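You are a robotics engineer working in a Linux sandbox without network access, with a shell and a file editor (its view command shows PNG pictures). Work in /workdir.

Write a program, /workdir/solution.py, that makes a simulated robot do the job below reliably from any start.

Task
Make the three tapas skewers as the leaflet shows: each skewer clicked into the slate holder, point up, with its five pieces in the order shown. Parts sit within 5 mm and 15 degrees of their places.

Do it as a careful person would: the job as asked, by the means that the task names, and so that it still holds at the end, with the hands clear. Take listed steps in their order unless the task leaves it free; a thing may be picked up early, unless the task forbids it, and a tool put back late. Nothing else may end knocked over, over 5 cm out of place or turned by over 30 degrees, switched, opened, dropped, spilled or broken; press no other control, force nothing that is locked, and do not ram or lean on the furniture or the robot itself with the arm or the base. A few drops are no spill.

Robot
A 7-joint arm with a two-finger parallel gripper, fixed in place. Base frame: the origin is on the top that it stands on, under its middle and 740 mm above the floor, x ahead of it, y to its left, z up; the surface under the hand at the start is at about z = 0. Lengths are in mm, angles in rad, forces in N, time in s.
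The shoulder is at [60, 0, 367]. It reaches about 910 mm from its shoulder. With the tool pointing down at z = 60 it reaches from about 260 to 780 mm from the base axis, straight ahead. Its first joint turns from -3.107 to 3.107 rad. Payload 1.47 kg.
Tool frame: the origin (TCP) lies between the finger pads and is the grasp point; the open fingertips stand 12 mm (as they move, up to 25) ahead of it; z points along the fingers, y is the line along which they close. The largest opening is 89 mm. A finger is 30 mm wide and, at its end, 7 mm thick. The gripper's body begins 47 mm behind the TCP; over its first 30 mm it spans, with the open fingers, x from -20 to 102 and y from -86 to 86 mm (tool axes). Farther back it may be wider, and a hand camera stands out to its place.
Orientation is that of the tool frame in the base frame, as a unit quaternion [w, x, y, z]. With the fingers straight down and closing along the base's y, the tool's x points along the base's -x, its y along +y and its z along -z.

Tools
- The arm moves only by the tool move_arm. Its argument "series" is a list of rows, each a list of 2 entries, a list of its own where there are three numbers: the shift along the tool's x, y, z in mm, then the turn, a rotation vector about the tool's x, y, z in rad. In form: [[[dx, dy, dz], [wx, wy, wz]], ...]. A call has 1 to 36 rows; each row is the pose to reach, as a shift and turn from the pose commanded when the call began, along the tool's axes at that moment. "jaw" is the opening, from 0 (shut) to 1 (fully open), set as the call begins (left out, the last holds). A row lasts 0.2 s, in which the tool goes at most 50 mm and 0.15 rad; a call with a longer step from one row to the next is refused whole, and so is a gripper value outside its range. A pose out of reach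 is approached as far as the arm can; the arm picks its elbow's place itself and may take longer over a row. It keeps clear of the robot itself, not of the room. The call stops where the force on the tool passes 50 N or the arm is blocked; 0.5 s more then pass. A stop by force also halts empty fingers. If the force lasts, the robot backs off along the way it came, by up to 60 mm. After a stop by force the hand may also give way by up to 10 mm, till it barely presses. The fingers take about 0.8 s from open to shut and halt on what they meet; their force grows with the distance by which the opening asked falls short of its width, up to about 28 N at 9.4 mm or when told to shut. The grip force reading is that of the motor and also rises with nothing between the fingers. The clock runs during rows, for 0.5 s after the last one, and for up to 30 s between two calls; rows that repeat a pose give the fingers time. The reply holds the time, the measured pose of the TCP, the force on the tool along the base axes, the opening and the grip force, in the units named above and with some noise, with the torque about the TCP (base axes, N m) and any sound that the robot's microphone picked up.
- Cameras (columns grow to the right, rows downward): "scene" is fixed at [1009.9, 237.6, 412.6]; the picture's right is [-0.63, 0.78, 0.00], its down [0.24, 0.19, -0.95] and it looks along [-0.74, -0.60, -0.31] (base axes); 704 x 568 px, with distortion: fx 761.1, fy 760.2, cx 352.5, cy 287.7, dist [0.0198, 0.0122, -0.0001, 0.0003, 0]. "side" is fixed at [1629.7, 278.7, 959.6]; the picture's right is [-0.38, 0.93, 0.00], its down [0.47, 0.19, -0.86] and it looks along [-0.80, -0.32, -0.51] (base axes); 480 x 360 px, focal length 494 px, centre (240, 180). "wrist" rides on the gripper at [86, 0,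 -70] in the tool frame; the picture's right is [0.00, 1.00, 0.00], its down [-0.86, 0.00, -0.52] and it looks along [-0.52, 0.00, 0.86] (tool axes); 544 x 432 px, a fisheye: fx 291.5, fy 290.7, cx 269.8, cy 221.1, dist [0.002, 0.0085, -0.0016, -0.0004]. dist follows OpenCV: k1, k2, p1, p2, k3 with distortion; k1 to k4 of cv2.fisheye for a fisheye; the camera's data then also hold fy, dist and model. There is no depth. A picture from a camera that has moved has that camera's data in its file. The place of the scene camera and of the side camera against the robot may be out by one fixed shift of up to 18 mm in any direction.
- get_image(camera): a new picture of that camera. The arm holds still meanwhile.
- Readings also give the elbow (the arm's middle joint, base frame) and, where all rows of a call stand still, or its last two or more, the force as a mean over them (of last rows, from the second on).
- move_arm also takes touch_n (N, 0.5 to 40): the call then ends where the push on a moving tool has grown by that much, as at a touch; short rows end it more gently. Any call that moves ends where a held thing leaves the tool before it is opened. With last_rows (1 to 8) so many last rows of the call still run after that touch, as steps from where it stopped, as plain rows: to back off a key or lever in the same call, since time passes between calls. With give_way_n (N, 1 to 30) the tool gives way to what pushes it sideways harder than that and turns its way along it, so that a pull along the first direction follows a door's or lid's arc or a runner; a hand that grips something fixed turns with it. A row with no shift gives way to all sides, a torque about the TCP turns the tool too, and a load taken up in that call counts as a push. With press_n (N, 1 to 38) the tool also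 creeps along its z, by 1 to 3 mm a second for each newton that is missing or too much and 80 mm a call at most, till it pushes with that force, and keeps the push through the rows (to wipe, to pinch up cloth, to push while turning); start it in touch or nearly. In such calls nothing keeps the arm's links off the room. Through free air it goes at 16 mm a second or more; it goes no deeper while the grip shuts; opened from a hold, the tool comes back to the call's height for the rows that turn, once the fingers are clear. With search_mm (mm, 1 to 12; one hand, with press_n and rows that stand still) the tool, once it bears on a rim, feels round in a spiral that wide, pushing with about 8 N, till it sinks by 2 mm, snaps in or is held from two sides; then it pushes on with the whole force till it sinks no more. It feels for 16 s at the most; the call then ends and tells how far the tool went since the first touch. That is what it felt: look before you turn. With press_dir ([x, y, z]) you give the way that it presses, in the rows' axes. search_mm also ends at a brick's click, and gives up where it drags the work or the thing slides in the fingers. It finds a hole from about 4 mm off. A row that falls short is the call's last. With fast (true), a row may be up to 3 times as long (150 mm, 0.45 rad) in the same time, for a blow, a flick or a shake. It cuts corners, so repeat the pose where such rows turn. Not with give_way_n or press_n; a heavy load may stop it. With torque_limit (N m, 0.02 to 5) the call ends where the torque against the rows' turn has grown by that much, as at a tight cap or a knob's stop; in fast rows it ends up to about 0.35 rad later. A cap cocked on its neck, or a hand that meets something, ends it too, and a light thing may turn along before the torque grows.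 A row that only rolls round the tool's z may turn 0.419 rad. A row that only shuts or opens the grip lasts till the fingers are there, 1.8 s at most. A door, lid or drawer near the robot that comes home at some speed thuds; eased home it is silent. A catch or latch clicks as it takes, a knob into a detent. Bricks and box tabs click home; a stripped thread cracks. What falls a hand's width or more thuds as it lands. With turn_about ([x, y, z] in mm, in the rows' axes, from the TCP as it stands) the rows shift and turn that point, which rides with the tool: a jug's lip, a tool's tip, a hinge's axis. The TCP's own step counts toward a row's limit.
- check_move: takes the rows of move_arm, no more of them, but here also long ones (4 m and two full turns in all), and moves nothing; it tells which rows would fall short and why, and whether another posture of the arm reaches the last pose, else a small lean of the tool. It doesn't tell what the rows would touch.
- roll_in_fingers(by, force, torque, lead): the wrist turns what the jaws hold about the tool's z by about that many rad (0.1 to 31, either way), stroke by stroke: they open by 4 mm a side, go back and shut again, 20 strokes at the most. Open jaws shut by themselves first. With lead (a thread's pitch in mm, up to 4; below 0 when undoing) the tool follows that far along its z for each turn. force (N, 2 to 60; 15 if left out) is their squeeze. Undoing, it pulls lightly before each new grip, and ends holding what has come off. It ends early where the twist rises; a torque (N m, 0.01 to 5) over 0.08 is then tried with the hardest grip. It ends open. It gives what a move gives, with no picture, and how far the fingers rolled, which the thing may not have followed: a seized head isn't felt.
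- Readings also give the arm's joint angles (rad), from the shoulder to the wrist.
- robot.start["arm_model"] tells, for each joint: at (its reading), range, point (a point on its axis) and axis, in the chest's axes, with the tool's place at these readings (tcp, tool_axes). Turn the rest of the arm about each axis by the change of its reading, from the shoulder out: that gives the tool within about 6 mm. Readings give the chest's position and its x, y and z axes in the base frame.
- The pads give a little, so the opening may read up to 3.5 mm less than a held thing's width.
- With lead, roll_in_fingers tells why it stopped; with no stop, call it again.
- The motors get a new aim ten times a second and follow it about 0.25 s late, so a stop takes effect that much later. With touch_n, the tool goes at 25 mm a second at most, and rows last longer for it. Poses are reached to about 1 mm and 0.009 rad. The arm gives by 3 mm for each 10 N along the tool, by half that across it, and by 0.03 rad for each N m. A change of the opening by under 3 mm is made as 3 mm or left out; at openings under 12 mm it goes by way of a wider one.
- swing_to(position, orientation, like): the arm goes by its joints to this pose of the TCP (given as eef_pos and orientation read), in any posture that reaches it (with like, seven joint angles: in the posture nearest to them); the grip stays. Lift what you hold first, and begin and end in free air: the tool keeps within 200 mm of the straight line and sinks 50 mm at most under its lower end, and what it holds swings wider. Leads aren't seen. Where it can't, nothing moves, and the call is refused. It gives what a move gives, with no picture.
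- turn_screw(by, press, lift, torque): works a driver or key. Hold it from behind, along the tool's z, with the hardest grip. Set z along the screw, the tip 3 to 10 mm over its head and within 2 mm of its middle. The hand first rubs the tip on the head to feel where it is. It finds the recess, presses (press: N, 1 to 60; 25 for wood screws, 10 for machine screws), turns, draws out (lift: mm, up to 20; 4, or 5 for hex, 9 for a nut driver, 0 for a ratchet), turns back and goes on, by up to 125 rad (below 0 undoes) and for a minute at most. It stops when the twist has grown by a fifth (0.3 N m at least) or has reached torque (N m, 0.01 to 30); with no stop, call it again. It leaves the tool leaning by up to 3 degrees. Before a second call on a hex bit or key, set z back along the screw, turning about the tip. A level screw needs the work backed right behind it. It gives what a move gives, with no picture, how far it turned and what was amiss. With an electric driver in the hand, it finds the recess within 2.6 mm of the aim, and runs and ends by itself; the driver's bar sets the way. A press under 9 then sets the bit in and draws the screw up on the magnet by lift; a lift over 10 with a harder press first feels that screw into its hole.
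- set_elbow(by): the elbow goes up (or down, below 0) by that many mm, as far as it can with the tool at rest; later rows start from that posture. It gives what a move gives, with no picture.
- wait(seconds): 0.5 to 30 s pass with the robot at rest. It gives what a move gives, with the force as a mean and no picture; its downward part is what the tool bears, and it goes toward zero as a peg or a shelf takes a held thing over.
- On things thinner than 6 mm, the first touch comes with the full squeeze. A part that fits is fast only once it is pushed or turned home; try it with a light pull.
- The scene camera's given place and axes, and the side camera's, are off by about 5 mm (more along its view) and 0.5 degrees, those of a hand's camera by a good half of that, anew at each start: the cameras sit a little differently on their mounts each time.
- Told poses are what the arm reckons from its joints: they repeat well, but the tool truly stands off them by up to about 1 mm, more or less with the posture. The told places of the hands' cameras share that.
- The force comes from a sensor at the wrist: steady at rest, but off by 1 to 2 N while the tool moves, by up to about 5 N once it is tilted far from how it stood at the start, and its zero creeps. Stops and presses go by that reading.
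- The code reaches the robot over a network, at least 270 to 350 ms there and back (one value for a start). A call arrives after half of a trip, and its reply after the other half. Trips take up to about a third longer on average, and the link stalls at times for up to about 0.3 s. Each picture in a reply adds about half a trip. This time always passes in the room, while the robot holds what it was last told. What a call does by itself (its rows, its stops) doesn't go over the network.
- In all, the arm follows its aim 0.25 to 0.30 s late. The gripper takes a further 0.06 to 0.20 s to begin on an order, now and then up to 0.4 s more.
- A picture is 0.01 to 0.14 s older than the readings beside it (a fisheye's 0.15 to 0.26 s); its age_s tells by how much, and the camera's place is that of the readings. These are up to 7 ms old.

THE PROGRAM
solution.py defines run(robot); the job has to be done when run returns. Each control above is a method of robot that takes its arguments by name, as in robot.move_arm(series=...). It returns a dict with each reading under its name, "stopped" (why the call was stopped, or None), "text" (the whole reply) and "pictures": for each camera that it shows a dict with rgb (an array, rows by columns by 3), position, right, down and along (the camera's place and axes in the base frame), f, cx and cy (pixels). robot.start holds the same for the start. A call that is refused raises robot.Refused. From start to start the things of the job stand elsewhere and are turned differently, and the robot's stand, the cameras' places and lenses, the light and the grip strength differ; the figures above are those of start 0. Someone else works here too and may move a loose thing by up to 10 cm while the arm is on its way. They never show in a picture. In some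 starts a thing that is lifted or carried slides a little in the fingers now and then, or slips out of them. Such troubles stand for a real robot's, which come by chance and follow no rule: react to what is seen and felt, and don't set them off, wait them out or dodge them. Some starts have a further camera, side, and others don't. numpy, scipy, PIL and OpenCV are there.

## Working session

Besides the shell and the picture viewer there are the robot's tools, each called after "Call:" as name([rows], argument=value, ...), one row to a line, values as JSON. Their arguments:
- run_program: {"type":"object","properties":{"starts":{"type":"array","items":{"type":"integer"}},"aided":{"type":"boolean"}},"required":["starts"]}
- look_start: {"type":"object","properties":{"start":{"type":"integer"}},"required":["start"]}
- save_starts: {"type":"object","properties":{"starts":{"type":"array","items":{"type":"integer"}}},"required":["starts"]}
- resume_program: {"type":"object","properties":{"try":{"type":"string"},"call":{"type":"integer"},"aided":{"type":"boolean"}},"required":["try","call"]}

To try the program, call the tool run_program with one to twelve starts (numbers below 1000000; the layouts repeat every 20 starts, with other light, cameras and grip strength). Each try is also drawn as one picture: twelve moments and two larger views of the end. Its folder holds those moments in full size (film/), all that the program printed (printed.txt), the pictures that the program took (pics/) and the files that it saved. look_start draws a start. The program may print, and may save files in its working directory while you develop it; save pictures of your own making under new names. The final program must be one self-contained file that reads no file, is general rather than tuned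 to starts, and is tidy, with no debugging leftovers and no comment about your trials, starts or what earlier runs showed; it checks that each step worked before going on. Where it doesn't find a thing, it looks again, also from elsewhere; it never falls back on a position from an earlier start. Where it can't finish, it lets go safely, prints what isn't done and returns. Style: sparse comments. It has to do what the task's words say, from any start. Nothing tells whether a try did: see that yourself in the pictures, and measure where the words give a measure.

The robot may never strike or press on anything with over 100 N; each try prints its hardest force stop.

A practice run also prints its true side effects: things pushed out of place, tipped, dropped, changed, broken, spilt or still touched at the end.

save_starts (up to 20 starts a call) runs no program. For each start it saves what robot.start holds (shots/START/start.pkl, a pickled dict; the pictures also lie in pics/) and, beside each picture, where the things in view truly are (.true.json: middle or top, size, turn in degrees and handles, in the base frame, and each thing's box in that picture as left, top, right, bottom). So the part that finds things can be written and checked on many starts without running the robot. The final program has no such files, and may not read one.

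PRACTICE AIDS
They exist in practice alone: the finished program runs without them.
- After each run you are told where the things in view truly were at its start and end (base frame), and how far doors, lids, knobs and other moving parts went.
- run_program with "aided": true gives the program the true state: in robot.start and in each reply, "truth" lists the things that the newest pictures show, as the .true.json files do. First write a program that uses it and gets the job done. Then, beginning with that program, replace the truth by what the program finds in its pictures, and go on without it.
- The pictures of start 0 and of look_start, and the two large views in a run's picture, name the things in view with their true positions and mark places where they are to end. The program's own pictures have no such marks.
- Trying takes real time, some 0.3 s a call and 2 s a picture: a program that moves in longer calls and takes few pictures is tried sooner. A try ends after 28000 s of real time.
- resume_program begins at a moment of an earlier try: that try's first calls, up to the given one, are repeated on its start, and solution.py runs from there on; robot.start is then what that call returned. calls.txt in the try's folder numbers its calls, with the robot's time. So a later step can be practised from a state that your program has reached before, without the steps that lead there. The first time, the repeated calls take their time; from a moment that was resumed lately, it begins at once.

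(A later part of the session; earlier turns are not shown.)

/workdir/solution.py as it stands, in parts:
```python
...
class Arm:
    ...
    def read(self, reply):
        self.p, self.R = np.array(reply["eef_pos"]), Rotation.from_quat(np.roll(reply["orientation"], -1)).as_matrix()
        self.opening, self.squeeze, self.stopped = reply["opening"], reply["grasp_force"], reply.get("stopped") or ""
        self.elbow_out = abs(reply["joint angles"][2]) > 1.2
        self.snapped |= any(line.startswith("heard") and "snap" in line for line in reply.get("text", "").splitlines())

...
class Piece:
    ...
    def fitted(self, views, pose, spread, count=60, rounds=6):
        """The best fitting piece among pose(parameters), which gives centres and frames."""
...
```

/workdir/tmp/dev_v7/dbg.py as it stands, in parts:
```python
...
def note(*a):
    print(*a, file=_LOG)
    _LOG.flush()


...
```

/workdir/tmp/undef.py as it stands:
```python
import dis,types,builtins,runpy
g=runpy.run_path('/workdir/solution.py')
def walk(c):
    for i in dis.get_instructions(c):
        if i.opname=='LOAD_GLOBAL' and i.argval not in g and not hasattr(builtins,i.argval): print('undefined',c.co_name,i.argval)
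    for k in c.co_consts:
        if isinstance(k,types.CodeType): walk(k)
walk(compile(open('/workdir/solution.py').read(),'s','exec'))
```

```bash
cd /workdir && ls && ls dev tmp | head -100 && cat build.sh && cmp solution.py tmp/final_v7.py && echo same
```

```text
build.sh
dev
log.txt
pics
runs
shots
solution.py
start0
tmp
dev:
dbg.py
e1.py
e10.py
e11.py
e12.py
e13.py
e14.py
e15.py
e16.py
e2.py
e3.py
e4.py
e5.py
e6.py
e7.py
e8.py
e9.py
kin.py
lib0.py
lib1.py
p1_base.py
p2_holder.py
p3_arm.py
p4_pieces.py
p5_world.py
p6_plan.py
p7_job.py

tmp:
a.png
a.py
a_020_start3.png
a_020_start9.png
b.png
cal.py
cam.py
dev_v1
dev_v2
dev_v3
dev_v4
dev_v5
dev_v6
dev_v7
env.py
final_v7.py
g.py
grips.py
h.py
h2.py
h3.py
k.py
l2.py
l3.py
l4.py
l5.py
lay.py
leaf006.png
leaf008.png
leaf010.png
leaf013.png
leaf015.png
leaf017.png
leaf020.png
leaf022.png
leaf025.png
lg.sh
limbs.py
m0.png
m1.png
m2.png
m3.png
m4.png
margins.py
mo.py
mont.py
moves.py
post.py
r1.py
r2.py
r2a.txt
r2b.txt
r3.py
r4.py
r5.py
r6.py
r7.py
r8.py
reach.py
rect.py
rect2.py
sum.py
t1.py
t10.py
t11.py
t12.py
t13.py
t14.py
t15.py
t16.py
#!/bin/bash
# build.sh dev|final [extra]
cd /workdir
if [ "$1" = final ]; then cat dev/p[0-9]_*.py | grep -v '#D$' > solution.py
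else cat dev/p[0-9]_*.py $2 dev/dbg.py > solution.py; fi
python -m pyflakes solution.py 2>/dev/null; python -c "import ast;ast.parse(open('solution.py').read())"; wc -l solution.py
same
```

```bash
cd /workdir && cat dev/p6_plan.py
```

```text
LEANS, TILTS = (-12, 0, 12, 25, 38, 52, 65), (-45, -36, -22, 0, 22, 36, 45)
STROKES, RUN_UP = (8, 14, 20, 26, 32, 38, 46, 58, 75, 100, 130), 7.0
SHUT_FINGERS = np.vstack([lattice(low - high * ACROSS, high, 2) for low, high in hand_boxes(0)[:2]])
# put_lean: the lean at which the thing is to be set down again.
Grasp = namedtuple("Grasp", "pose opening merit put_lean")


def room(pose, opening, cloud):
    """Clearance on the way straight down to the pose."""
    return clearance([pose.shifted(h * UP) for h in (0, 10, 22, 36, 55, 80, 105, 135, 165, 200)], opening, cloud)


def level_gaps(points, cloud):
    return (cdist(points[:, :2], cloud[:, :2]) - cloud[:, 3]).min(axis=1)


class Planner:
    def __init__(self, arm, world):
        self.arm, self.world = arm, world

    def pose(self, point, azimuth, lean=LEAN, tilt=0.0):
        """The azimuth is counted so that the wrist need not pass its stop."""
        middle = self.arm.facing(point) + 40
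        return Pose(point, middle + wrap(azimuth - middle), lean, tilt)

    def square(self, point):
        return self.pose(point, self.world.holder.yaw + 90)

    def best(self, grasps, cloud):
        """The grasp with the roomiest way down that the arm can do with ease, or None."""
        arm, roomy, best, eases = self.arm, [], None, {}
        for (pose, width, merit, put_lean), slack in itertools.product(grasps, (16, 8)):
            gap = room(pose, width + slack, cloud)
            if gap > 4 and (gap := min(gap, clearance([pose], width, cloud))) > 4:
                merit -= 0.02 * abs(pose.azimuth - self.square(pose.point).azimuth) + 0.3 * (16 - slack)
                merit -= 3 * (pose.azimuth < arm.facing(pose.point))
                roomy.append(Grasp(pose, width + slack, merit + min(gap, 14), put_lean))
        for grasp in sorted(roomy, key=lambda grasp: -grasp.merit):
            if best and grasp.merit < best.merit:
                break
            key = round(grasp.pose.azimuth), grasp.pose.lean
            if key not in eases:
                eases[key] = arm.ease([grasp.pose, grasp.pose.at(CRUISE)], cloud)
            merit = grasp.merit - 30 * max(0.35 - eases[key], 0)
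            if eases[key] > 0.03 and (not best or merit > best.merit):
                best = grasp._replace(merit=merit)
        return best

    def taking(self, piece, leans=(LEAN,), offsets=(0,)):
        """A grasp low down or as high as the thing may be held; a standing skewer is pinched just over its handle."""
        height, skewer = 2 * piece.extent(UP), piece.kind == "skewer"
        lifts = [2.5, height - 7 if piece.upright and not piece.rounded else height / 2 - 4]
        if skewer:
            lifts = [height + 1.5 if piece.upright else 1.5]
        step = 10 if piece.upright and piece.kind != "cheese" else 180 if skewer else 90
        azimuths = bearing(piece.frame[:, 1]) + 90 + np.arange(0, 360, step)
        grasps = []
        for azimuth, lean, lift, offset in itertools.product(azimuths, leans, lifts, offsets):
            if offset == 0 or abs(lean) < 20:
                pose = self.pose(piece.foot + lift * UP + offset * heading(azimuth), azimuth, lean)
                cost = 0.5 * (lift - lifts[0]) + 0.05 * abs(lean - LEAN) + 0.3 * abs(offset)
                cost += 25 * self.world.balked(piece, azimuth)
                grasps.append(Grasp(pose, 2 * piece.extent(pose.R[:, 1]), -cost, lean))
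        return self.best(grasps, self.world.obstacles(but=piece))

    def shifting(self, piece):
        return self.taking(piece, LEANS[:-1], (0, -7, 7))

    def righting(self, piece):
        """A grasp after which a change of the lean alone stands a fallen thing up."""
        axis, skewer = piece.frame[:, 2], piece.kind == "skewer"
        if skewer:
            spot, turns, leans, allowed = [-5, 0, 29], [0], [LEANS[-1] - np.degrees(np.arccos(axis[2]))], 1
        else:
            spot, turns, leans, allowed = [-8, 0, 21.5], [0, 180], LEANS, 15 if piece.rounded else 30
        grasps = []
        for by, lean in itertools.product(turns, leans):
            pose = self.pose(piece.centre, bearing(axis) + by, lean).holding(spot, piece.centre)
            x, _, z = axis @ pose.R
            ideal = LEANS[3] + wrap(np.degrees(np.arctan2(x, -z)) - LEANS[3], 180)
            put_lean = np.clip(ideal, LEANS[0], LEANS[-1])
            if abs(ideal - put_lean) < allowed:
                grasps.append(Grasp(pose, 2 * piece.shape.radius, -0.3 * abs(ideal - put_lean), put_lean))
        return self.best(grasps, self.world.obstacles(but=piece))

    def viewing(self, piece, offset):
        """A pose for a close look, with the hand set off by so much ahead and to the left."""
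        poses = [(self.pose(piece.foot + yawed(azimuth) @ [*offset, height], azimuth), height)
                 for azimuth in self.arm.facing(piece.foot) + np.arange(0, 181, 30) for height in (50, 120, CRUISE)]
        return self.best([Grasp(pose, FULL_OPENING - 16, -height / 20, LEAN) for pose, height in poses],
                         self.world.obstacles())

    def free_spots(self, cloud):
        """Spots in the open, each with a cost for near neighbours and an awkward reach."""
        world = self.world
        spots = world.holder.top + lattice((-400, -130, 0), (400, 140, 0), 25) @ yawed(world.holder.yaw).T
        spots[:, 2] = [world.surface(spot) for spot in spots]
        gaps = level_gaps(spots, cloud)
        costs = np.abs(apart(spots, self.arm.model.foot) - 450) - 4 * np.minimum(gaps, 55)
        return spots[gaps > 25], costs[gaps > 25]

    def behind(self, piece, direction, cloud):
        """Poses with the shut fingers just behind the piece, the most squarely placed first."""
        axes, height, crowd, options = yawed(direction), 2 * piece.extent(UP), np.vstack([cloud, piece.balls()]), []
        for by, lean, tilt in itertools.product(range(0, 360, 90), LEANS[:-1], TILTS):
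            pose = self.pose(piece.foot + 2.5 * UP, direction + by, lean, tilt)
            ahead, aside, up = ((pose.p + SHUT_FINGERS @ pose.R.T - piece.foot) @ axes).T
            lead = ahead[up < height].max()
            face = np.unique(2 * np.round(aside[(ahead > lead - 3) & (up < 0.7 * height)] / 2))[1:-1]
            pose = pose.shifted(-axes[:, 0] * (lead + piece.extent(axes[:, 0]) + RUN_UP))
            beside = [(abs(y - face.mean()) - len(face) / 2, pose.shifted(-y * axes[:, 1])) for y in face]
            beside = [(cost, start) for cost, start in beside if room(start, 0, crowd) > 3]
            if beside and self.arm.ease([pose, pose.at(CRUISE)], cloud) > 0.05:
                options += beside
        return [start for _, start in sorted(options, key=lambda option: option[0])]

    def shoves(self, piece, cloud):
        """Ways (direction, length, the piece afterward) in which it may slide, the nearest to the open first."""
        world, (spots, costs) = self.world, self.free_spots(cloud)
        higher = cloud[cloud[:, 2] + cloud[:, 3] > piece.foot[2] + 3]
        row, shoves = np.linspace(world.holder.hole(0), world.holder.hole(2), 30), []
        least_gap = min(level_gaps(piece.centre[None], higher)[0], 15) - 4
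        least_off_row = min(apart(row, piece.centre).min() + 4, 30)
        for direction, length in itertools.product(world.holder.yaw + np.arange(0, 360, 15), STROKES):
            path = piece.centre + np.outer(np.linspace(0, length, length // 4), heading(direction))
            fall = world.surface(piece.centre) - world.surface(path[-1])
            end = path[-1] + fall * (heading(direction) / 2 - UP)
            if level_gaps(path, higher).min() > least_gap and (off_row := apart(row, end).min()) > least_off_row:
                cost = (apart(spots, end) + costs / 4).min() + 0.1 * length + abs(fall)
                cost += 30 * world.doubts(end) + 3 * max(30 - off_row, 0)
                shoves.append((cost, direction, length, Piece(piece.kind, end, piece.frame)))
        return [shove for _, *shove in sorted(shoves, key=lambda shove: shove[0])]

    def pushing(self, piece):
        """Start and end of a stroke that pushes a hemmed-in piece within reach, or else toward it; or None."""
        cloud, starts, strokes = self.world.obstacles(but=piece), {}, []
        for direction, length, after in self.shoves(piece, cloud):
            if direction not in starts:
                starts[direction] = self.behind(piece, direction, cloud)
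            for start in starts[direction]:
                end = start.shifted(heading(direction) * (length + RUN_UP))
                clear = clearance([end], 0, cloud) > 3 and clearance(start.toward(end, 5), 0, cloud) > 3
                if clear and self.arm.ease([end], cloud) > 0.05:
                    strokes.append((start, end))
                    if self.shifting(after):
                        return start, end
                    break
            if len(strokes) == 20:
                break
        return strokes[0] if strokes else None

    def putting(self, held, lean):
        """A pose that sets the held thing down in the open, by choice on a tray, and the thing as it will rest."""
        cloud = self.world.obstacles()
        spots, costs = self.free_spots(cloud)
        for spot in spots[np.argsort(costs + 100 * (spots[:, 2] == self.world.table))[:60]]:
            grasps = []
            for azimuth in range(0, 360, 20):
                pose = self.pose(spot, azimuth, lean)
                pose = pose.shifted(spot - held.moved(pose.p, pose.R).foot)
                balls = held.moved(pose.p, pose.R).balls()
                if (cdist(balls[:, :3], cloud[:, :3]) - balls[:, 3:] - cloud[:, 3]).min() > 6:
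                    grasps.append(Grasp(pose, 2 * held.extent(ACROSS), 0.0, lean))
            while (way := self.best(grasps, cloud)) and way.merit > 3:
                thing = held.moved(way.pose.p, way.pose.R)
                if abs(thing.frame[2, 2]) > 0.8:
                    thing = Piece(held.kind, spot + UP * held.shape.height / 2, yawed(way.pose.azimuth))
                if self.taking(thing) if thing.upright else self.righting(thing):
                    return way.pose, thing
                grasps = [grasp for grasp in grasps if grasp.pose is not way.pose]
        raise Trouble(f"there is no free spot to set the {held.kind} down")
```

```bash
cd /workdir && cat dev/p7_job.py; cat dev/e16.py
```

```text
# x, y and z against the holder's top, swivel and lean.
OUTLOOKS = [(0, -40, 260, 0, 5), (-240, -30, 250, -50, 20), (-130, -20, 230, -40, 38), (0, 0, 185, 0, 38),
            (60, 20, 200, -80, 20), (280, 0, 190, -70, 15), (200, -40, 200, -30, 38)]
# How far a held thing may have slid down in the fingers.
SLIDE = 110.0
TAPS = np.vstack([np.zeros((2, 3))] + [1.2 * k * heading(np.arange(0, 360, 60 / k)) for k in (1, 2)])


class Cook:
    def __init__(self, robot):
        self.arm, self.world = Arm(robot), World()
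        self.planner, self.mishaps = Planner(self.arm, self.world), (Trouble, robot.Refused)
        # The held thing is a Piece in the tool's frame.
        self.held, self.put_lean, self.surveys = None, LEAN, 0

    # Moving

    def must(self, arrived):
        if not arrived:
            raise Trouble(self.arm.stopped.split(";")[0] or "a pose is out of reach")

    def cross(self, goal, width, ease=-np.inf):
        """Up, across and down; false where that way is blocked or leaves the arm less ease."""
        arm, cloud = self.arm, self.world.obstacles()
        for z in np.arange(CRUISE + 60 * bool(self.held and self.held.kind == "skewer"), OVERHEAD, 30.0):
            up, over = arm.pose.at(max(z, arm.pose.point[2])), goal.at(max(z, goal.point[2]))
            across = [up] + up.toward(over, 20)
            if clearance(across, max(arm.opening, width or 0), cloud) > 10 and arm.ease(across[::4], cloud) > ease:
                if width is not None and arm.pose.point[2] < CRUISE - 15:
                    self.must(arm.go(up))
                arrived = arm.go(up, over, goal, width=width)
                self.must(not arm.stopped)
                return arrived
        return False

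    def travel(self, goal, width=None):
        """The empty hand goes by the joints where the elbow has strayed, or would in a long twist."""
        arm = self.arm
        direct = arm.pose and (self.held or not arm.elbow_out and abs(goal.azimuth - arm.pose.azimuth) < 85)
        if not (direct and self.cross(goal, width, 0.02)):
            note("swinging")  #D
            facing = arm.facing(goal.point)
            self.must(arm.swing(facing, np.clip(goal.azimuth - facing, -120, 120)))
            self.must(self.cross(goal, width))

    def descend(self, pose):
        self.must(self.arm.go(pose.shifted(30 * UP)))
        self.arm.go(pose, step=5, touch_n=3)
        if np.linalg.norm(self.arm.p - pose.p) > 2.5:
            self.world.balks.append((pose.point, pose.azimuth))
            raise Trouble("the fingers do not get down")

    # Looking

    def outlook(self, holder, x, y, z, swivel, lean):
        pose = self.planner.pose(holder.place(x, y, z), holder.yaw + 90 + swivel, lean)
        self.must(self.arm.go(pose) or not self.arm.stopped)
        return self.arm.look()

    def find_holder(self):
        """Looks round till the dots show, and then makes sure of them from above."""
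        arm = self.arm
        for facing in arm.facing(arm.p) + np.array([0, -40, 40, -80, 80, -120, 120]):
            tag("search", facing)  #D
            if abs(facing) < 135 and arm.swing(facing, 120) and (holder := spot_holder(arm.look())):
                if holder := spot_holder(self.outlook(holder, *OUTLOOKS[0])):
                    return holder
        if not self.world.holder:
            raise Trouble("the holder is not found")
        self.must(arm.swing(arm.facing(self.world.holder.top), 120))
        return self.world.holder

    def survey(self):
        """Looks the whole place over, from other places each time."""
        arm, holder, views = self.arm, self.world.holder, []
        self.must(arm.rise(OVERHEAD + FINGERTIP))
        arm.grip(FULL_OPENING)
        if not holder or self.surveys % 3 == 0:
            holder = self.find_holder()
        else:
            self.must(arm.swing(arm.facing(holder.top), 120))
        aside = 35 * np.sin(2.0 * self.surveys)
        self.surveys += 1
        for x, *rest in OUTLOOKS:
            tag("survey", (x, rest[0]))  #D
            views.append(self.outlook(holder, x + aside, *rest))
        arm.mount, holder = calibrate(views, holder)
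        table = holder.top + lattice((-90, 65, -32), (90, 100, -32), 8) @ yawed(holder.yaw).T
        seen = [view.at(view.rgb, table)[view.at(view.free, table) > 0.99] for view in views]
        arm.white = np.median(np.vstack(seen), axis=0)
        for view in views:
            view.remount(arm.mount)
            view.white = arm.white
        note("cal", arm.mount * [1e3, 1e3, 1e3, 1, 1, 1], holder.top, round(holder.yaw, 2), arm.white)  #D
        self.world.survey(views, holder)
        note("world", len(self.world.pieces), [(p.kind, p.centre.round().tolist()) for p in self.world.pieces], self.world.stacks)  #D

    def drift(self, view):
        """How far the holder shows off its known place from this posture."""
        seen = [(dot, dot_place(view, dot)) for dot in self.world.holder.dots()]
        shifts = [place - dot for dot, place in seen if place is not None]
        note("drift", np.round(shifts, 1).tolist())  #D
        if len(shifts) < 2 or np.linalg.norm(shifts, axis=1).max() > 3:
            raise Trouble("the holder is not where it was")
        return np.mean(shifts, axis=0)

    def examine(self, piece):
        """What the doubtful thing is and how it rests, from close pictures."""
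        world, views = self.world, []
        world.dismissed.append(piece.centre)
        for offset in ((0, 0), (-70, 95), (-125, 0), (-70, -95)):
            tag("examine", piece.kind, *piece.centre.round(1))  #D
            if way := self.planner.viewing(piece, offset):
                self.travel(way.pose, way.opening)
                views.append(self.arm.look())
        world.forget(piece)
        views, fits = world.clear_views(views, piece.centre), []
        if views:
            tint = np.median(np.vstack([piece.tints(view) for view in views]), axis=0)
            fits = [Piece(kind, piece.centre).resting(views, world.surface(piece.centre))
                    for kind in SHAPES if kind == piece.kind or resembles(tint, kind)]
        for p in fits: note("   fit", p.kind, p.centre, p.frame[:, 2] * 100, np.round([p.merit, p.outline, p.mouth, p.off_colour], 2).tolist())  #D
        best = max((fit for fit in fits if fit.outline > 0.2), key=lambda fit: fit.merit, default=None)
        if not best or best.merit < 0.08:
            raise Trouble(f"the {piece.kind} is not where it seemed to be")
        world.dismissed.pop()
        best.examined = True
        world.pieces.append(best)
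        return best

    def in_hand(self, view):
        """The held piece as the picture shows it."""
        arm, held = self.arm, self.held
        squash = np.clip(arm.opening / 2 / held.extent(ACROSS), 0.8, 1)
        known, axes = held.moved(arm.p, arm.R), yawed(arm.pose.azimuth)
        frame = arm.R * [1, squash, 1] @ held.frame

        def place(tries):
            return known.centre + tries * [1, 1, 0] @ axes.T, np.repeat(frame[None], len(tries), axis=0)

        piece = known.fitted([view], place, [2.5, 0.5, 0.0], 100, 6)
        note("in hand", (piece.centre - known.centre) @ axes, np.round([piece.merit, piece.outline, piece.mouth, piece.off_colour], 2).tolist())  #D
        return piece

    # Holding

    def holds(self):
        """Whether the fingers still feel their thing; a piece too soft to be felt is looked for."""
        arm = self.arm
        if self.held and self.held.kind == "skewer":
            self.held = self.held if arm.opening > 1.5 else None
        elif self.held and arm.squeeze < 0.6 and arm.pose:
            seen = self.in_hand(arm.look())
            self.held = self.held if seen.outline > 0.2 and seen.off_colour < 4 else None
        return bool(self.held)

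    def must_hold(self):
        kind = self.held.kind
        if not self.holds():
            raise Trouble(f"the {kind} has slipped")

    def pinch(self, piece, put_lean):
        """Closes on a thing. One that only gives way is let go, to be taken across its dent."""
        arm, world, felt = self.arm, self.world, []
        held = Piece(piece.kind, arm.spot(piece.centre), arm.R.T @ piece.frame)
        width, bite = 2 * held.extent(ACROSS), piece.shape.bite + 0.3 * world.balked(piece, arm.pose.azimuth)
        for _ in range(3):
            arm.grip(width - bite)
            felt.append(arm.squeeze)
        if piece.kind in FOODS and np.mean(felt[1:]) < 0.3 * piece.shape.bite:
            note("DENT", felt)  #D
            world.balks.append((piece.centre, arm.pose.azimuth))
            return arm.grip(width + 8)
        self.held, self.put_lean = held, put_lean
        world.forget(piece)
        self.must_hold()

    def release(self):
        self.arm.grip(2 * self.held.extent(ACROSS) + 12)
        self.held = None

    def lift(self):
        if self.arm.pose:
            self.must(self.arm.go(self.arm.pose.shifted(25 * UP), step=10))

    def set_down(self):
        """Puts the held thing on a free spot."""
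        arm = self.arm
        pose, thing = self.planner.putting(self.held, self.put_lean)
        tag("aside", thing.kind, thing.centre, round(pose.azimuth), round(pose.lean))  #D
        self.lift()
        self.travel(pose.shifted(SLIDE * UP))
        self.must_hold()
        arm.go(pose.shifted(-4 * UP), step=2, touch_n=2)
        self.release()
        self.world.pieces.append(thing)

    # Fetching

    def push(self, piece):
        """Pushes a piece that no pinch reaches toward the open."""
        arm = self.arm
        self.world.forget(piece)
        if stroke := self.planner.pushing(piece):
            start, end = stroke
            tag("push", piece.kind, start.point, start.angles, end.point - start.point)  #D
            self.travel(start.shifted(45 * UP), 0)
            self.descend(start)
            arm.go(end, step=5, touch_n=2)
            arm.look()  #D
            self.must(arm.go(start, step=10))

    def rearrange(self, piece):
        """Stands a fallen thing up, or moves one that is hemmed in into the open."""
        piece, planner = self.examine(piece), self.planner
        if piece.upright and planner.taking(piece):
            return
        grasp = None if piece.upright else planner.righting(piece)
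        grasp = grasp or planner.shifting(piece)
        if not grasp:
            self.world.dismissed.append(piece.centre)
            if piece.kind in FOODS:
                self.push(piece)
            raise Trouble(f"the {piece.kind} is hemmed in")
        tag("rearrange", piece.kind, round(grasp.pose.azimuth), round(grasp.pose.lean), round(grasp.put_lean), round(grasp.merit, 1))  #D
        self.travel(grasp.pose.shifted(45 * UP), grasp.opening)
        self.descend(grasp.pose)
        self.pinch(piece, grasp.put_lean)
        if self.held:
            self.set_down()

    def pick(self, piece, grasp):
        """Takes a standing thing, unless a close look calls for another plan."""
        arm, world = self.arm, self.world
        note("grasp", piece.centre, round(grasp.pose.azimuth), round(grasp.opening), round(grasp.pose.point[2] - piece.foot[2], 1), round(grasp.merit, 1))  #D
        tag("look", piece.kind)  #D
        self.travel(grasp.pose.shifted(45 * UP), grasp.opening)
        view = arm.look()
        world.observe(view)
        found, seen = world.at(piece.centre), piece.standing([view], 1.5)
        note("seen", found and found.kind, seen.centre, np.round([seen.merit, seen.outline, seen.mouth, seen.off_colour], 2).tolist())  #D
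        if not found:
            if world.missing(piece.kind):
                raise Trouble(f"the {piece.kind} is gone from its place")
            return
        plain = found.kind == piece.kind and seen.confirms(piece, 3.0) and seen.mouth >= piece.shape.mouth
        if not plain and not piece.examined:
            return self.rearrange(found)
        twist = wrap(bearing(seen.frame[:, 0]) - grasp.pose.azimuth, 90) * (piece.kind == "cheese")
        pose = Pose(grasp.pose.point + seen.centre - piece.centre, grasp.pose.azimuth + twist)
        if room(pose, grasp.opening, world.obstacles(but=piece)) < 1:
            return
        self.descend(pose)
        if piece.kind in FOODS:
            tag("between", piece.kind)  #D
            seen = seen.standing([arm.look()], 1.5)
            note("seen", seen.centre, np.round([seen.merit, seen.outline, seen.mouth, seen.off_colour], 2).tolist())  #D
            if not seen.confirms(piece, 4.5):
                raise Trouble(f"the {piece.kind} is not between the fingers")
        self.pinch(Piece(piece.kind, seen.centre, yawed(pose.azimuth)), LEAN)

    def fetch(self, kind, place):
        """Ends with such a thing upright in the leaning hand; one on the holder goes first, while there is room."""
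        world = self.world
        for _ in range(8):
            pieces = world.of_kind(kind)
            strays = [piece for piece in pieces if piece.foot[2] > SOCKET_TOP and not world.doubts(piece.centre)]
            pieces = [piece for piece in pieces if apart(piece.centre, place) < 6] or strays or pieces
            if not pieces:
                raise Trouble(f"no {kind} is found")
            plans = [(piece, grasp) for piece in pieces if piece.upright and (grasp := self.planner.taking(piece))]
            if plans:
                self.pick(*max(plans, key=lambda plan: plan[1].merit - 20 * world.doubts(plan[0].centre)))
            else:
                self.rearrange(min(pieces, key=lambda piece: world.doubts(piece.centre)))
            if self.held:
                return
        raise Trouble(f"no {kind} could be taken")

    # The job

    def enter(self, mouth):
        """Feels on the rim how far the skewer has slid, then taps round the mouth till it sinks in."""
        arm = self.arm
        end, rim = self.held.centre - arm.R[2] * HANDLE_LENGTH / 2, mouth + 7 * heading(arm.pose.azimuth + 90)
        self.must(arm.bring(end, rim + SLIDE * UP))
        arm.bring(end, rim - 5 * UP, step=2.5, touch_n=3)
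        note("rim", arm.where(end) - rim)  #D
        slid = arm.R[2] * max(arm.where(end)[2] - rim[2], 0)
        end, self.held.centre = end - slid, self.held.centre - slid
        self.must(arm.bring(end, rim + 4 * UP))
        for tap in TAPS:
            self.must_hold()
            self.must(arm.bring(end, mouth + tap + 3 * UP))
            arm.bring(end, mouth + tap - (SEAT_DEPTH + 3) * UP, step=2.5, touch_n=5)
            note("tap", arm.where(end) - mouth)  #D
            if arm.where(end)[2] < mouth[2] - 7:
                return self.must_hold()
        raise Trouble("the skewer does not enter the hole")

    def set_skewer(self, index):
        arm, world = self.arm, self.world
        tag("skewer", index)  #D
        hole = world.holder.hole(index)
        above = self.planner.square(hole + UP * (HANDLE_LENGTH + SLIDE + 3))
        self.fetch("skewer", hole)
        if apart(arm.where(self.held.centre), hole) > 6:
            self.lift()
            self.travel(above)
            self.must_hold()
            arm.snapped = False
            self.enter(hole + self.drift(arm.look()))
        for force in (14, 24, 32, 38, 38):
            if not arm.snapped:
                arm.press(force, 5)
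                note("pressed", arm.pose.point - hole)  #D
        arm.press(2, 4)
        self.release()
        self.must(arm.go(arm.pose.at(above.point[2])))
        if not arm.snapped:
            raise Trouble("the skewer does not click in")
        tag("seated", index)  #D
        seated = Piece("skewer", hole + UP * (HANDLE_LENGTH / 2 - SEAT_DEPTH))
        seen = seated.standing([arm.look()], 1.0)
        note("seen", seen.centre - seated.centre, np.round([seen.merit, seen.outline, seen.mouth, seen.off_colour], 2).tolist())  #D
        if not seen.confirms(seated, 3.0):
            raise Trouble("the skewer is not seen in its hole")
        world.stacks[index] = []

    def thread(self, index, layer):
        arm, world, kind = self.arm, self.world, ORDERS[index][layer]
        if len(world.stacks[index]) != layer:
            return
        point, half = world.point_of(index), UP * SHAPES[kind].height / 2
        self.fetch(kind, point)
        tag("hover", kind, index)  #D
        self.travel(self.planner.square(point + 25 * UP))
        self.must_hold()
        view = arm.look()
        drift, self.held.centre = self.drift(view), (self.in_hand(view).centre - arm.p) @ arm.R
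        spot = self.held.centre
        self.must(arm.bring(spot, point + drift + half + 18 * UP))
        arm.bring(spot, world.stack_top(index) + drift + half + 2 * UP, step=5, touch_n=2.5)
        note("down", arm.where(spot) - half - world.stack_top(index))  #D
        if arm.where(spot)[2] > point[2] - half[2]:
            raise Trouble(f"the {kind} does not pass the point")
        self.release()
        self.must(arm.go(arm.pose.at(CRUISE - 15)))
        tag("check", kind, index)  #D
        if not world.bears([arm.look()], index, kind):
            raise Trouble(f"the {kind} is not seen on the skewer")
        world.stacks[index].append(kind)

    def insist(self, step, *arguments):
        """Tries a step till it works; after a mishap it empties the hand and looks round anew."""
        for attempt in range(10):
            try:
                if self.holds():
                    self.set_down()
                if attempt or not self.world.holder:
                    self.survey()
                step(*arguments)
                return True
            except self.mishaps as mishap:
                print("Mishap:", mishap)
                note("MISHAP", mishap)  #D
        return False

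    def work(self):
        if all(self.insist(self.set_skewer, index) for index in range(len(ORDERS))):
            for layer, index in itertools.product(range(len(ORDERS[0])), range(len(ORDERS))):
                self.insist(self.thread, index, layer)

    def finish(self):
        """Empties the hand, takes it clear and tells what isn't done."""
        try:
            if self.holds():
                self.set_down()
            self.arm.rise(OVERHEAD)
        except self.mishaps as mishap:
            print("The hand is not clear:", mishap)
        for index, (colour, order) in enumerate(RECIPES.items()):
            lacking = order[len(self.world.stacks[index]):] if index in self.world.stacks else ["skewer"] + order
            if lacking:
                print(f"Not done at the {colour} dot:", ", ".join(lacking))


def run(robot):
    cook = Cook(robot)
    cook.work()
    cook.finish()


KN = {'gherkin chunk': 'gherkin', 'pearl onion': 'onion', 'cherry tomato': 'tomato', 'black olive': 'black olive', 'green olive': 'green olive', 'chorizo slice': 'chorizo', 'cheese cube': 'cheese'}
_thread, _survey, _todo = Cook.thread, Cook.survey, {}


def _loose(self):
    h = self.world.holder
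    for t in _TRUTH.get("now") or []:
        c = (np.array(t["centre"]) - h.top) @ yawed(h.yaw)
        if t["name"] in KN and abs(c[0]) < 135 and -85 < c[1] < 130 and c[2] < 20:
            note("TRUE", t["name"], np.array(t["centre"]), c.round(), t["tilt"], t["yaw"])


def _drop(self, index, layer):
    arm, world = self.arm, self.world
    if not _todo:
        rng = np.random.default_rng(int(arm.white[0] * 10))
        _todo.update({(rng.integers(3), k): rng.uniform(-110, 110) for k in range(5)})
        _todo[None] = None
    if (index, layer) in _todo and len(world.stacks[index]) == layer:
        x = _todo.pop((index, layer))
        kind = ORDERS[index][layer]
        self.fetch(kind, np.zeros(3))
        a, b = arm.pose.at(CRUISE).point, world.point_of(index) * [1, 1, 0] + UP * CRUISE
        at = b + unit(a - b) * abs(x)
        self.travel(self.planner.square(at + unit(a - b) * 45))
        arm.go(arm.pose.shifted(unit(b - a) * 80), width=arm.opening + 5)
        self.held = None
        tag("DROPPED", kind, index, layer, at - world.holder.top)
        raise Trouble("test drop " + kind)
    return _thread(self, index, layer)


def _look_round(self):
    _survey(self)
    _loose(self)


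Cook.thread, Cook.survey = _drop, _look_round
```

```bash
cd /workdir && python - <<'E'
p='dev/p7_job.py'
s=open(p).read()
old='''        piece = known.fitted([view], place, [2.5, 0.5, 0.0], 100, 6)
        note("in hand", (piece.centre - known.centre) @ axes, np.round([piece.merit, piece.outline, piece.mouth, piece.off_colour], 2).tolist())  #D
        return piece
'''
new='''        return known.fitted([view], place, [2.5, 0.5, 0.0], 100, 6)
'''
assert old in s
open(p,'w').write(s.replace(old,new))
E
./build.sh final && python tmp/undef.py; awk 'length>120' solution.py; grep -n '#D\|note(\|tag(' solution.py; mkdir -p tmp/dev_v8 && cp dev/p*.py tmp/dev_v8/ && cp solution.py tmp/final_v8.py; diff tmp/final_v7.py solution.py | grep -c '^[<>]'; sed -n 1,420p solution.py
```

```text
1497 solution.py
194
"""Three tapas skewers: click the skewers into the slate holder, then thread them layer by layer.

The hand leans, camera on top, so that the camera looks down the bore of the held piece
and the skewer passes between the hand's body and the camera.
"""
import itertools
from collections import namedtuple
from functools import cached_property

import cv2
import numpy as np
from scipy.optimize import least_squares
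from scipy.spatial.distance import cdist
from scipy.spatial.transform import Rotation

RECIPES = {
    "red": ["gherkin", "onion", "tomato", "black olive", "green olive"],
    "yellow": ["chorizo", "cheese", "green olive", "cheese", "tomato"],
    "white": ["chorizo", "onion", "gherkin", "green olive", "black olive"],
}
ORDERS = list(RECIPES.values())

# end, bore: radii of the flat end and of the hole; bite: how far the jaws close under the width;
# mouth: least edge strength of the hole on a standing piece; colours: see View.tint.
Shape = namedtuple("Shape", "radius height end bore bite mouth colours")
SHAPES = {
    "green olive": Shape(11.0, 26.0, 5.5, 3.8, 3.6, 0.38, [(-0.11, -0.66, -0.52)]),
    "black olive": Shape(10.0, 22.0, 5.0, 3.8, 3.4, 0.26, [(-0.09, 0.22, -1.7), (-0.1, 0.25, -1.1)]),
    "onion": Shape(11.8, 20.0, 6.3, 3.8, 3.5, 0.3, [(-0.01, 0.03, 0.05)]),
    "tomato": Shape(13.1, 24.0, 5.5, 4.0, 4.8, 0.42, [(1.2, -0.72, -0.65)]),
    "chorizo": Shape(15.0, 12.0, 14.8, 3.4, 2.3, 0.3, [(0.72, -0.45, -0.75)]),
    "gherkin": Shape(12.0, 16.0, 11.8, 3.4, 3.6, 0.36, [(-0.04, -0.41, -0.1), (-0.4, -0.3, -1.2)]),
    "cheese": Shape(10.0, 16.0, 9.9, 2.8, 2.2, 0.42, [(0.06, -0.25, 0.05)]),
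    "skewer": Shape(6.0, 40.0, 5.9, 1.6, 12.0, 0.0, [(0.27, -0.45, -0.3)]),
}
FOODS, BALLS = [kind for kind in SHAPES if kind != "skewer"], ["onion", "tomato"]
TRAY_BLUE = 0.44
HOLDER_SIZE = np.array([220.0, 90.0, 32.0])
HOLE_PITCH, DOT_OFFSET, DOT_RADIUS = 70.0, 30.0, 6.0
HANDLE_LENGTH, SHAFT_LENGTH, SEAT_DEPTH = 40.0, 122.0, 18.0
TRAY_FLOOR, TRAY_RIM, SOCKET_TOP = 4.0, 10.0, 18.0

ACROSS, UP = np.eye(3)[1:]
FULL_OPENING, FINGERTIP, WRIST_RADIUS, LEAN = 89.0, 25.0, 75.0, 38.0
CRUISE, OVERHEAD = 205.0, 330.0


class Trouble(Exception):
    pass


def unit(v):
    return v / np.linalg.norm(v, axis=-1, keepdims=True)


def turn(vector):
    return Rotation.from_rotvec(vector).as_matrix()


def angle_between(a, b):
    return Rotation.from_matrix(a.T @ b).magnitude()


def heading(degrees):
    angle = np.radians(degrees)
    return np.stack([np.cos(angle), np.sin(angle), 0 * angle], axis=-1)


def bearing(v):
    return np.degrees(np.arctan2(v[1], v[0]))


def wrap(degrees, period=360.0):
    return (degrees + period / 2) % period - period / 2


def yawed(degrees):
    return turn(np.multiply.outer(np.radians(degrees), UP))


def apart(a, b):
    return np.linalg.norm((a - b)[..., :2], axis=-1)


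def attitude(azimuth, lean):
    """Tool axes with the camera toward the azimuth and the body leaning away from it."""
    h, s, c = heading(azimuth), np.sin(np.radians(lean)), np.cos(np.radians(lean))
    x, z = c * h + s * UP, s * h - c * UP
    return np.column_stack([x, np.cross(z, x), z])


def swivel_of(R, facing):
    """The tool's azimuth against the way the arm faces, counted so that the wrist does not pass its stop."""
    return wrap(bearing(np.cross(UP, R[:, 1])) - facing - 40) + 40


def lattice(low, high, step):
    ticks = [np.linspace(a, b, int(np.ceil((b - a) / step)) + 1) for a, b in zip(low, high)]
    return np.stack(np.meshgrid(*ticks), axis=-1).reshape(-1, len(ticks))


def climb(score, start, spread, count=60, rounds=6):
    """Cross-entropy search for the parameters with the highest score."""
    random = np.random.default_rng(0)
    best, spread = np.array(start, float), np.array(spread, float)
    for _ in range(rounds):
        tries = best + spread * random.standard_normal((count, len(best)))
        tries[0] = best
        values = score(tries)
        best = tries[values.argmax()]
        elite = tries[np.argsort(-values)[:max(count // 8, 5)]]
        spread = 0.25 * spread + 0.6 * np.sqrt(((elite - best) ** 2).mean(axis=0))
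    return best, values.max()


def hand_boxes(opening):
    """Corners (low, high) of the hand's parts in the tool frame, for y >= 0; fingers first."""
    w, tip = opening / 2, FINGERTIP - 13 * (opening / FULL_OPENING) ** 3
    return np.array([
        [(-15, w, tip - 42), (15, w + 7, tip)],
        [(-12, w, tip - 60), (12, w + 13, tip - 14)],
        [(-15, w, -50), (15, w + 30, tip - 42)],
        [(-15, w, -90), (15, 53 + 0.74 * w, -32)],
        [(-24, 0, -90), (28, 52, -47)],
        [(-38, 0, -160), (38, 52, -85)],
        [(-56, 0, -140), (-24, 20, -83)],
        [(-50, 0, -330), (50, 50, -160)],
        [(38, 0, -140), (90, 10, -108)],
        [(74, 0, -108), (113, 16, -66)],
    ], float)


class View:
    """One picture of the hand's fisheye, with the error of its mount taken out."""

    def __init__(self, picture, p, R, opening, mount, white=None):
        self.rgb = picture["rgb"].astype(np.float32)
        self.focal = np.array([picture["f"], picture["fy"]])
        self.centre = np.array([picture["cx"], picture["cy"]])
        self.dist = picture["dist"]
        self.told = (np.array(picture["position"]),
                     np.column_stack([picture["right"], picture["down"], picture["along"]]))
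        self.p, self.R, self.opening, self.white = p, R, opening, white
        self.remount(mount)

    def remount(self, mount):
        position, axes = self.told
        self.eye = position + axes @ mount[3:]
        self.axes = axes @ turn(mount[:3])

    def stretch(self, angle):
        a2, k = angle * angle, self.dist
        return 1 + a2 * (k[0] + a2 * (k[1] + a2 * (k[2] + a2 * k[3])))

    def project(self, points):
        q = (points - self.eye) @ self.axes
        r = np.hypot(q[..., 0], q[..., 1]) + 1e-9
        angle = np.minimum(np.arctan2(r, q[..., 2]), 1.6)
        return q[..., :2] * (angle * self.stretch(angle) / r)[..., None] * self.focal + self.centre

    def on_level(self, point, z):
        """Where the line of sight through the point meets the level z."""
        return self.eye + (point - self.eye) * (z - self.eye[2]) / (point[2] - self.eye[2])

    @cached_property
    def tint(self):
        """Red against green, blue against yellow and brightness: logarithms, nought for the table."""
        r, g, b = cv2.split(np.log(cv2.GaussianBlur(self.rgb, (0, 0), 0.7) / self.white + 0.04))
        return np.dstack([r - g, b - (r + g) / 2, (r + g) / 2]).astype(np.float32)

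    @cached_property
    def wood(self):
        return self.tint[..., 0] - self.tint[..., 1]

    @cached_property
    def slopes(self):
        weighted = np.dstack([self.tint[..., :2], np.exp(self.tint[..., 2] / 2) * 1.6])
        return [cv2.Sobel(weighted, -1, *order, scale=1 / 8) for order in ((1, 0), (0, 1))]

    @cached_property
    def free(self):
        """1 where the picture shows the room, 0 on the hand and outside the image circle."""
        mask = np.zeros(self.rgb.shape[:2], np.float32)
        cv2.circle(mask, self.centre.astype(int), int(1.08 * self.focal[0]), 1, -1)
        for side, (low, high) in itertools.product((1, -1), hand_boxes(self.opening)[:5]):
            self.cover(mask, self.p + (lattice(low, high, 20) * [1, side, 1]) @ self.R.T)
        return mask

    def cover(self, mask, points):
        cv2.fillConvexPoly(mask, cv2.convexHull(self.project(points).round().astype(np.int32)), 0)

    def at(self, image, points):
        return sample(image, self.project(points))


def sample(image, pixels):
    grid = pixels.reshape(len(pixels) if pixels.ndim > 1 else 1, -1, 2).astype(np.float32)
    values = cv2.remap(image, grid[..., 0], grid[..., 1], cv2.INTER_LINEAR)
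    return values.reshape(pixels.shape[:-1] + image.shape[2:])


def level_grid(centre, reach, step):
    """Points of a level square round the centre; rows run along y, columns along x."""
    t = np.arange(-reach, reach + step / 2, step)
    x, y = np.meshgrid(t, t)
    return centre + np.dstack([x, y, np.zeros_like(x)])


def ring_mean(image, inner, outer):
    n = int(outer + 1)
    r = np.hypot(*np.mgrid[-n:n + 1, -n:n + 1])
    kernel = np.clip(outer + 0.5 - r, 0, 1) * np.clip(r - inner + 0.5, 0, 1)
    return cv2.filter2D(image, -1, kernel / kernel.sum())


def peaks(score, least, spacing):
    top = cv2.dilate(score, np.ones((2 * spacing + 1,) * 2, np.uint8))
    found = np.argwhere((score >= top) & (score > least))
    return [tuple(i) for i in found[np.argsort(-score[tuple(found.T)])]]


def unlike(tints, colour):
    """Distance from a colour in units of its usual scatter."""
    noise = 0.04 + 0.03 * colour[2] ** 2
    spread = np.float32([noise + 0.14 * abs(colour[0]), noise + 0.02 + 0.18 * abs(colour[1]), 0.35])
    return np.linalg.norm((tints - np.float32(colour)) / spread, axis=-1)


def resembles(tint, kind):
    return min(unlike(tint, colour) for colour in SHAPES[kind].colours) < 5


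class Kinematics:
    def __init__(self, start):
        model, chest = start["arm_model"], np.array(start["chest position"])
        self.at = np.array(model["at"])
        self.low, self.high = np.array(model["range"]).T
        self.points = np.array(model["point"]) + chest
        self.axes = unit(np.array(model["axis"]))
        self.tcp = np.array(model["tcp"]) + chest
        self.tool = Rotation.from_matrix(np.array(model["tool_axes"]).T).as_matrix()
        self.foot = self.points[0] * [1, 1, 0]

    def forward(self, q):
        R, t, points, axes = np.eye(3), np.zeros(3), [], []
        for point, axis, step in zip(self.points, self.axes, turn(self.axes * (q - self.at)[:, None])):
            points.append(R @ point + t)
            axes.append(R @ axis)
            t = t + R @ (point - step @ point)
            R = R @ step
        return R @ self.tcp + t, R @ self.tool, np.array(points), np.array(axes)

    def margin(self, q):
        """Distance in rad from the joint limits, the stretched or folded elbow and the flat wrist."""
        return min((q - self.low).min(), (self.high - q).min(), q[3] - 0.45, 2.95 - q[3], q[5] - 0.1)

    def posture(self, p, R):
        """An elbow-up posture for the pose, swivelled off the joint limits, and its margin."""
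        facing = bearing(p - 200 * R[:, 2] - self.foot)
        roll = np.clip(-np.radians(swivel_of(R, facing)), -2.7, 2.7)
        q = np.array([np.radians(facing), 0.3, 0.0, 2.0, 0.0, 1.0, roll])
        for i in range(30):
            at, tool, points, axes = self.forward(q)
            error = np.append((p - at) / 300, Rotation.from_matrix(R @ tool.T).as_rotvec())
            J = np.vstack([np.cross(axes, at - points).T / 300, axes.T])
            inverse = J.T @ np.linalg.inv(J @ J.T + 1e-3 * np.eye(6))
            relief = (np.maximum(self.low + 0.4 - q, 0) - np.maximum(q - self.high + 0.4, 0)) * (i < 22)
            step = inverse @ error + 2 * (relief - inverse @ J @ relief)
            q = q + step * min(1.0, 0.4 / (np.abs(step).max() + 1e-9))
        return q, self.margin(q) if np.linalg.norm(error) < 3e-3 else -1.0


def is_slate(view, holder):
    """Whether the supposed holder is dark nearly all over."""
    top = holder.top + lattice((-100, -36, 0), (100, 18, 0), 10) @ yawed(holder.yaw).T
    return np.percentile(view.at(view.rgb, top)[:, 1], 75) < 0.7 * view.at(view.rgb, holder.dots())[2, 1]


def spot_holder(view):
    """The holder, roughly, by its red, yellow and white dots; or None."""
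    step = 1.5
    grid = level_grid(np.append(view.eye[:2], HOLDER_SIZE[2]), 450, step)
    top = view.at(view.rgb, grid) + 4
    spot, around = ring_mean(top, -1, 4 / step), ring_mean(top, 9 / step, 13 / step)
    contrast = np.log(spot[..., 0] / around.max(axis=2))
    kinds = {"red": [], "yellow": [], "white": []}
    for i in peaks(contrast, 0.35, 6)[:200]:
        r, g, b = spot[i]
        kind = "red" if r > 1.35 * g else "yellow" if g > 1.5 * b else "white"
        kinds[kind].append((grid[i], contrast[i]))
    best, best_score = None, 0.0
    for (red, a), (yellow, b) in itertools.product(kinds["red"], kinds["yellow"]):
        if abs(np.linalg.norm(red - yellow) - HOLE_PITCH) < 5:
            for white, c in kinds["white"]:
                if np.linalg.norm(red + white - 2 * yellow) < 6 and min(a, b, c) > best_score:
                    holder = Holder.from_dots(np.array([red, yellow, white]))
                    if is_slate(view, holder):
                        best, best_score = holder, min(a, b, c)
    return best


def dot_place(view, guess):
    """The middle of the dot near the guess, or None if it isn't seen whole."""
    step = 0.33
    grid = level_grid(guess, 15, step)
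    red = cv2.GaussianBlur(view.at(view.rgb, grid)[..., 0], (0, 0), 1.0)
    slate, bright = np.percentile(red, [35, 96])
    _, _, stats, centres = cv2.connectedComponentsWithStats((red > (slate + bright) / 2).astype(np.uint8))
    for (x, y, w, h, area), centre in zip(stats[1:], centres[1:]):
        round_enough = np.abs(np.array([w, h, 2 * np.sqrt(area / np.pi)]) * step - 2 * DOT_RADIUS).max() < 1.8
        if round_enough and bright > 1.4 * slate and min(x, y) > 0 and max(x + w, y + h) < len(red):
            return grid[0, 0] + np.append(centre * step, 0)
    return None


def dot_near(view, guess):
    places = (dot_place(view, guess + shift) for shift in [0, *8 * heading(np.arange(0, 360, 60))])
    return next((place for place in places if place is not None), None)


class Holder:
    """Middle of the slate's top and its yaw; its x runs from the white dot to the red one."""

    def __init__(self, top, yaw):
        self.top, self.yaw = top, yaw

    @classmethod
    def from_dots(cls, dots):
        yaw = bearing(dots[0] - dots[2])
        return cls(dots.mean(axis=0) - DOT_OFFSET * heading(yaw + 90), yaw)

    def place(self, x, y=0.0, z=0.0):
        return self.top + yawed(self.yaw) @ [x, y, z]

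    def hole(self, index):
        return self.place((1 - index) * HOLE_PITCH)

    def dots(self):
        return np.array([self.place((1 - index) * HOLE_PITCH, DOT_OFFSET) for index in range(3)])


def finger_offset(views):
    """How far to the side of the tool's axis the middle between the fingers shows."""
    step = 0.1
    y, z = np.meshgrid(np.arange(-700, 701) * step, np.arange(-15, 8, 2.0))
    lines = np.dstack([np.full_like(y, 15), y, z])
    shade = np.mean([np.log(view.at(view.rgb, view.p + lines @ view.R.T)[..., 1] + 10) for view in views], axis=0)
    match = sum(np.convolve(edges, -edges) for edges in np.gradient(cv2.GaussianBlur(shade, (0, 0), 2), axis=1))
    middle = len(match) // 2
    return (match[middle - 50:middle + 51].argmax() - 50) * step / 2


def calibrate(views, holder):
    """The camera's mount error and the holder, from the dots in views from several sides."""
    seen = [(view, i, dot_near(view, dot)) for view in views for i, dot in enumerate(holder.dots())]
    seen = [(view, i, view.project(place)) for view, i, place in seen if place is not None]
    if len(seen) < 9:
        raise Trouble("the holder's dots are not seen well enough")

    def misfit(x):
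        dots = Holder(x[6:9], x[9]).dots()
        for view in views:
            view.remount(x[:6])
        errors = [view.project(dots[i]) - pixel for view, i, pixel in seen]
        priors = [x[:3] / 0.005, x[3:6] / 3.0, [(x[8] - HOLDER_SIZE[2]) / 1.0]]
        return np.concatenate(errors + [0.3 * np.concatenate(priors)])

    fit = least_squares(misfit, np.concatenate([np.zeros(6), holder.top, [holder.yaw]]),
                        x_scale=[0.003] * 3 + [1.0] * 7, loss="soft_l1")
    if np.abs(misfit(fit.x)).max() > 3:
        raise Trouble("the views of the holder disagree")
    return fit.x[:6] - [0, 0, 0, finger_offset(views), 0, 0], Holder(fit.x[6:9], fit.x[9])


class Pose:
    """The hand by its pinch point (level with the pads' lowest corner), azimuth, lean and sideways tilt."""

    def __init__(self, point, azimuth, lean=LEAN, tilt=0.0):
        self.point, self.angles = np.array(point, float), np.array([azimuth, lean, tilt], float)
        self.azimuth, self.lean = azimuth, lean
        self.R = turn(np.radians(tilt) * heading(azimuth)) @ attitude(azimuth, lean)
        x = -13 * np.clip(lean / LEAN, -1, 1)
        self.p = self.point - self.R @ [x, 0, FINGERTIP] + UP * (np.abs(self.R[2]) @ [15 - abs(x), 7, 0])

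    def at(self, z):
        return Pose([*self.point[:2], z], *self.angles)

    def shifted(self, by):
        return Pose(self.point + by, *self.angles)

    def holding(self, spot, point):
        """Shifted so that a spot of the tool lies at the point."""
        return self.shifted(point - self.p - self.R @ spot)

    def toward(self, goal, step):
        by, angles = goal.point - self.point, goal.angles - self.angles
        n = int(np.ceil(max(np.linalg.norm(by) / step, np.linalg.norm(angles) / 7.0, 1e-6)))
        return [Pose(self.point + by * t, *self.angles + angles * t) for t in np.arange(1, n + 1) / n]


def clearance(poses, opening, cloud):
    """Least gap between the hand and the obstacles; at the fingers a gap counts threefold."""
    boxes = hand_boxes(opening)
    middle, half, weight = boxes.mean(axis=1), np.diff(boxes, axis=1)[:, 0] / 2, np.ones(len(boxes))
    weight[:2] = 3
    least = 50.0
    cloud = cloud[apart(cloud[:, :3], poses[0].p) < 380 + apart(poses[0].p, poses[-1].p)]
    for pose in poses:
        local = (cloud[:, :3] - pose.p) @ pose.R
        local[:, 1] = np.abs(local[:, 1])
        near = (local[:, 1] < 125) & (np.abs(local[:, 0] - 28) < 125) & (local[:, 2] < 55)
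        gaps = np.linalg.norm(np.maximum(np.abs(local[near, None] - middle) - half, 0), axis=2) - cloud[near, 3:]
        lowest = pose.p[2] + middle @ pose.R[2] - half @ np.abs(pose.R[2])
        least = min(least, (gaps * weight).min(initial=least), lowest[2:].min() - TRAY_FLOOR)
        if least <= 0:
            break
    return least


def between(start, end):
```

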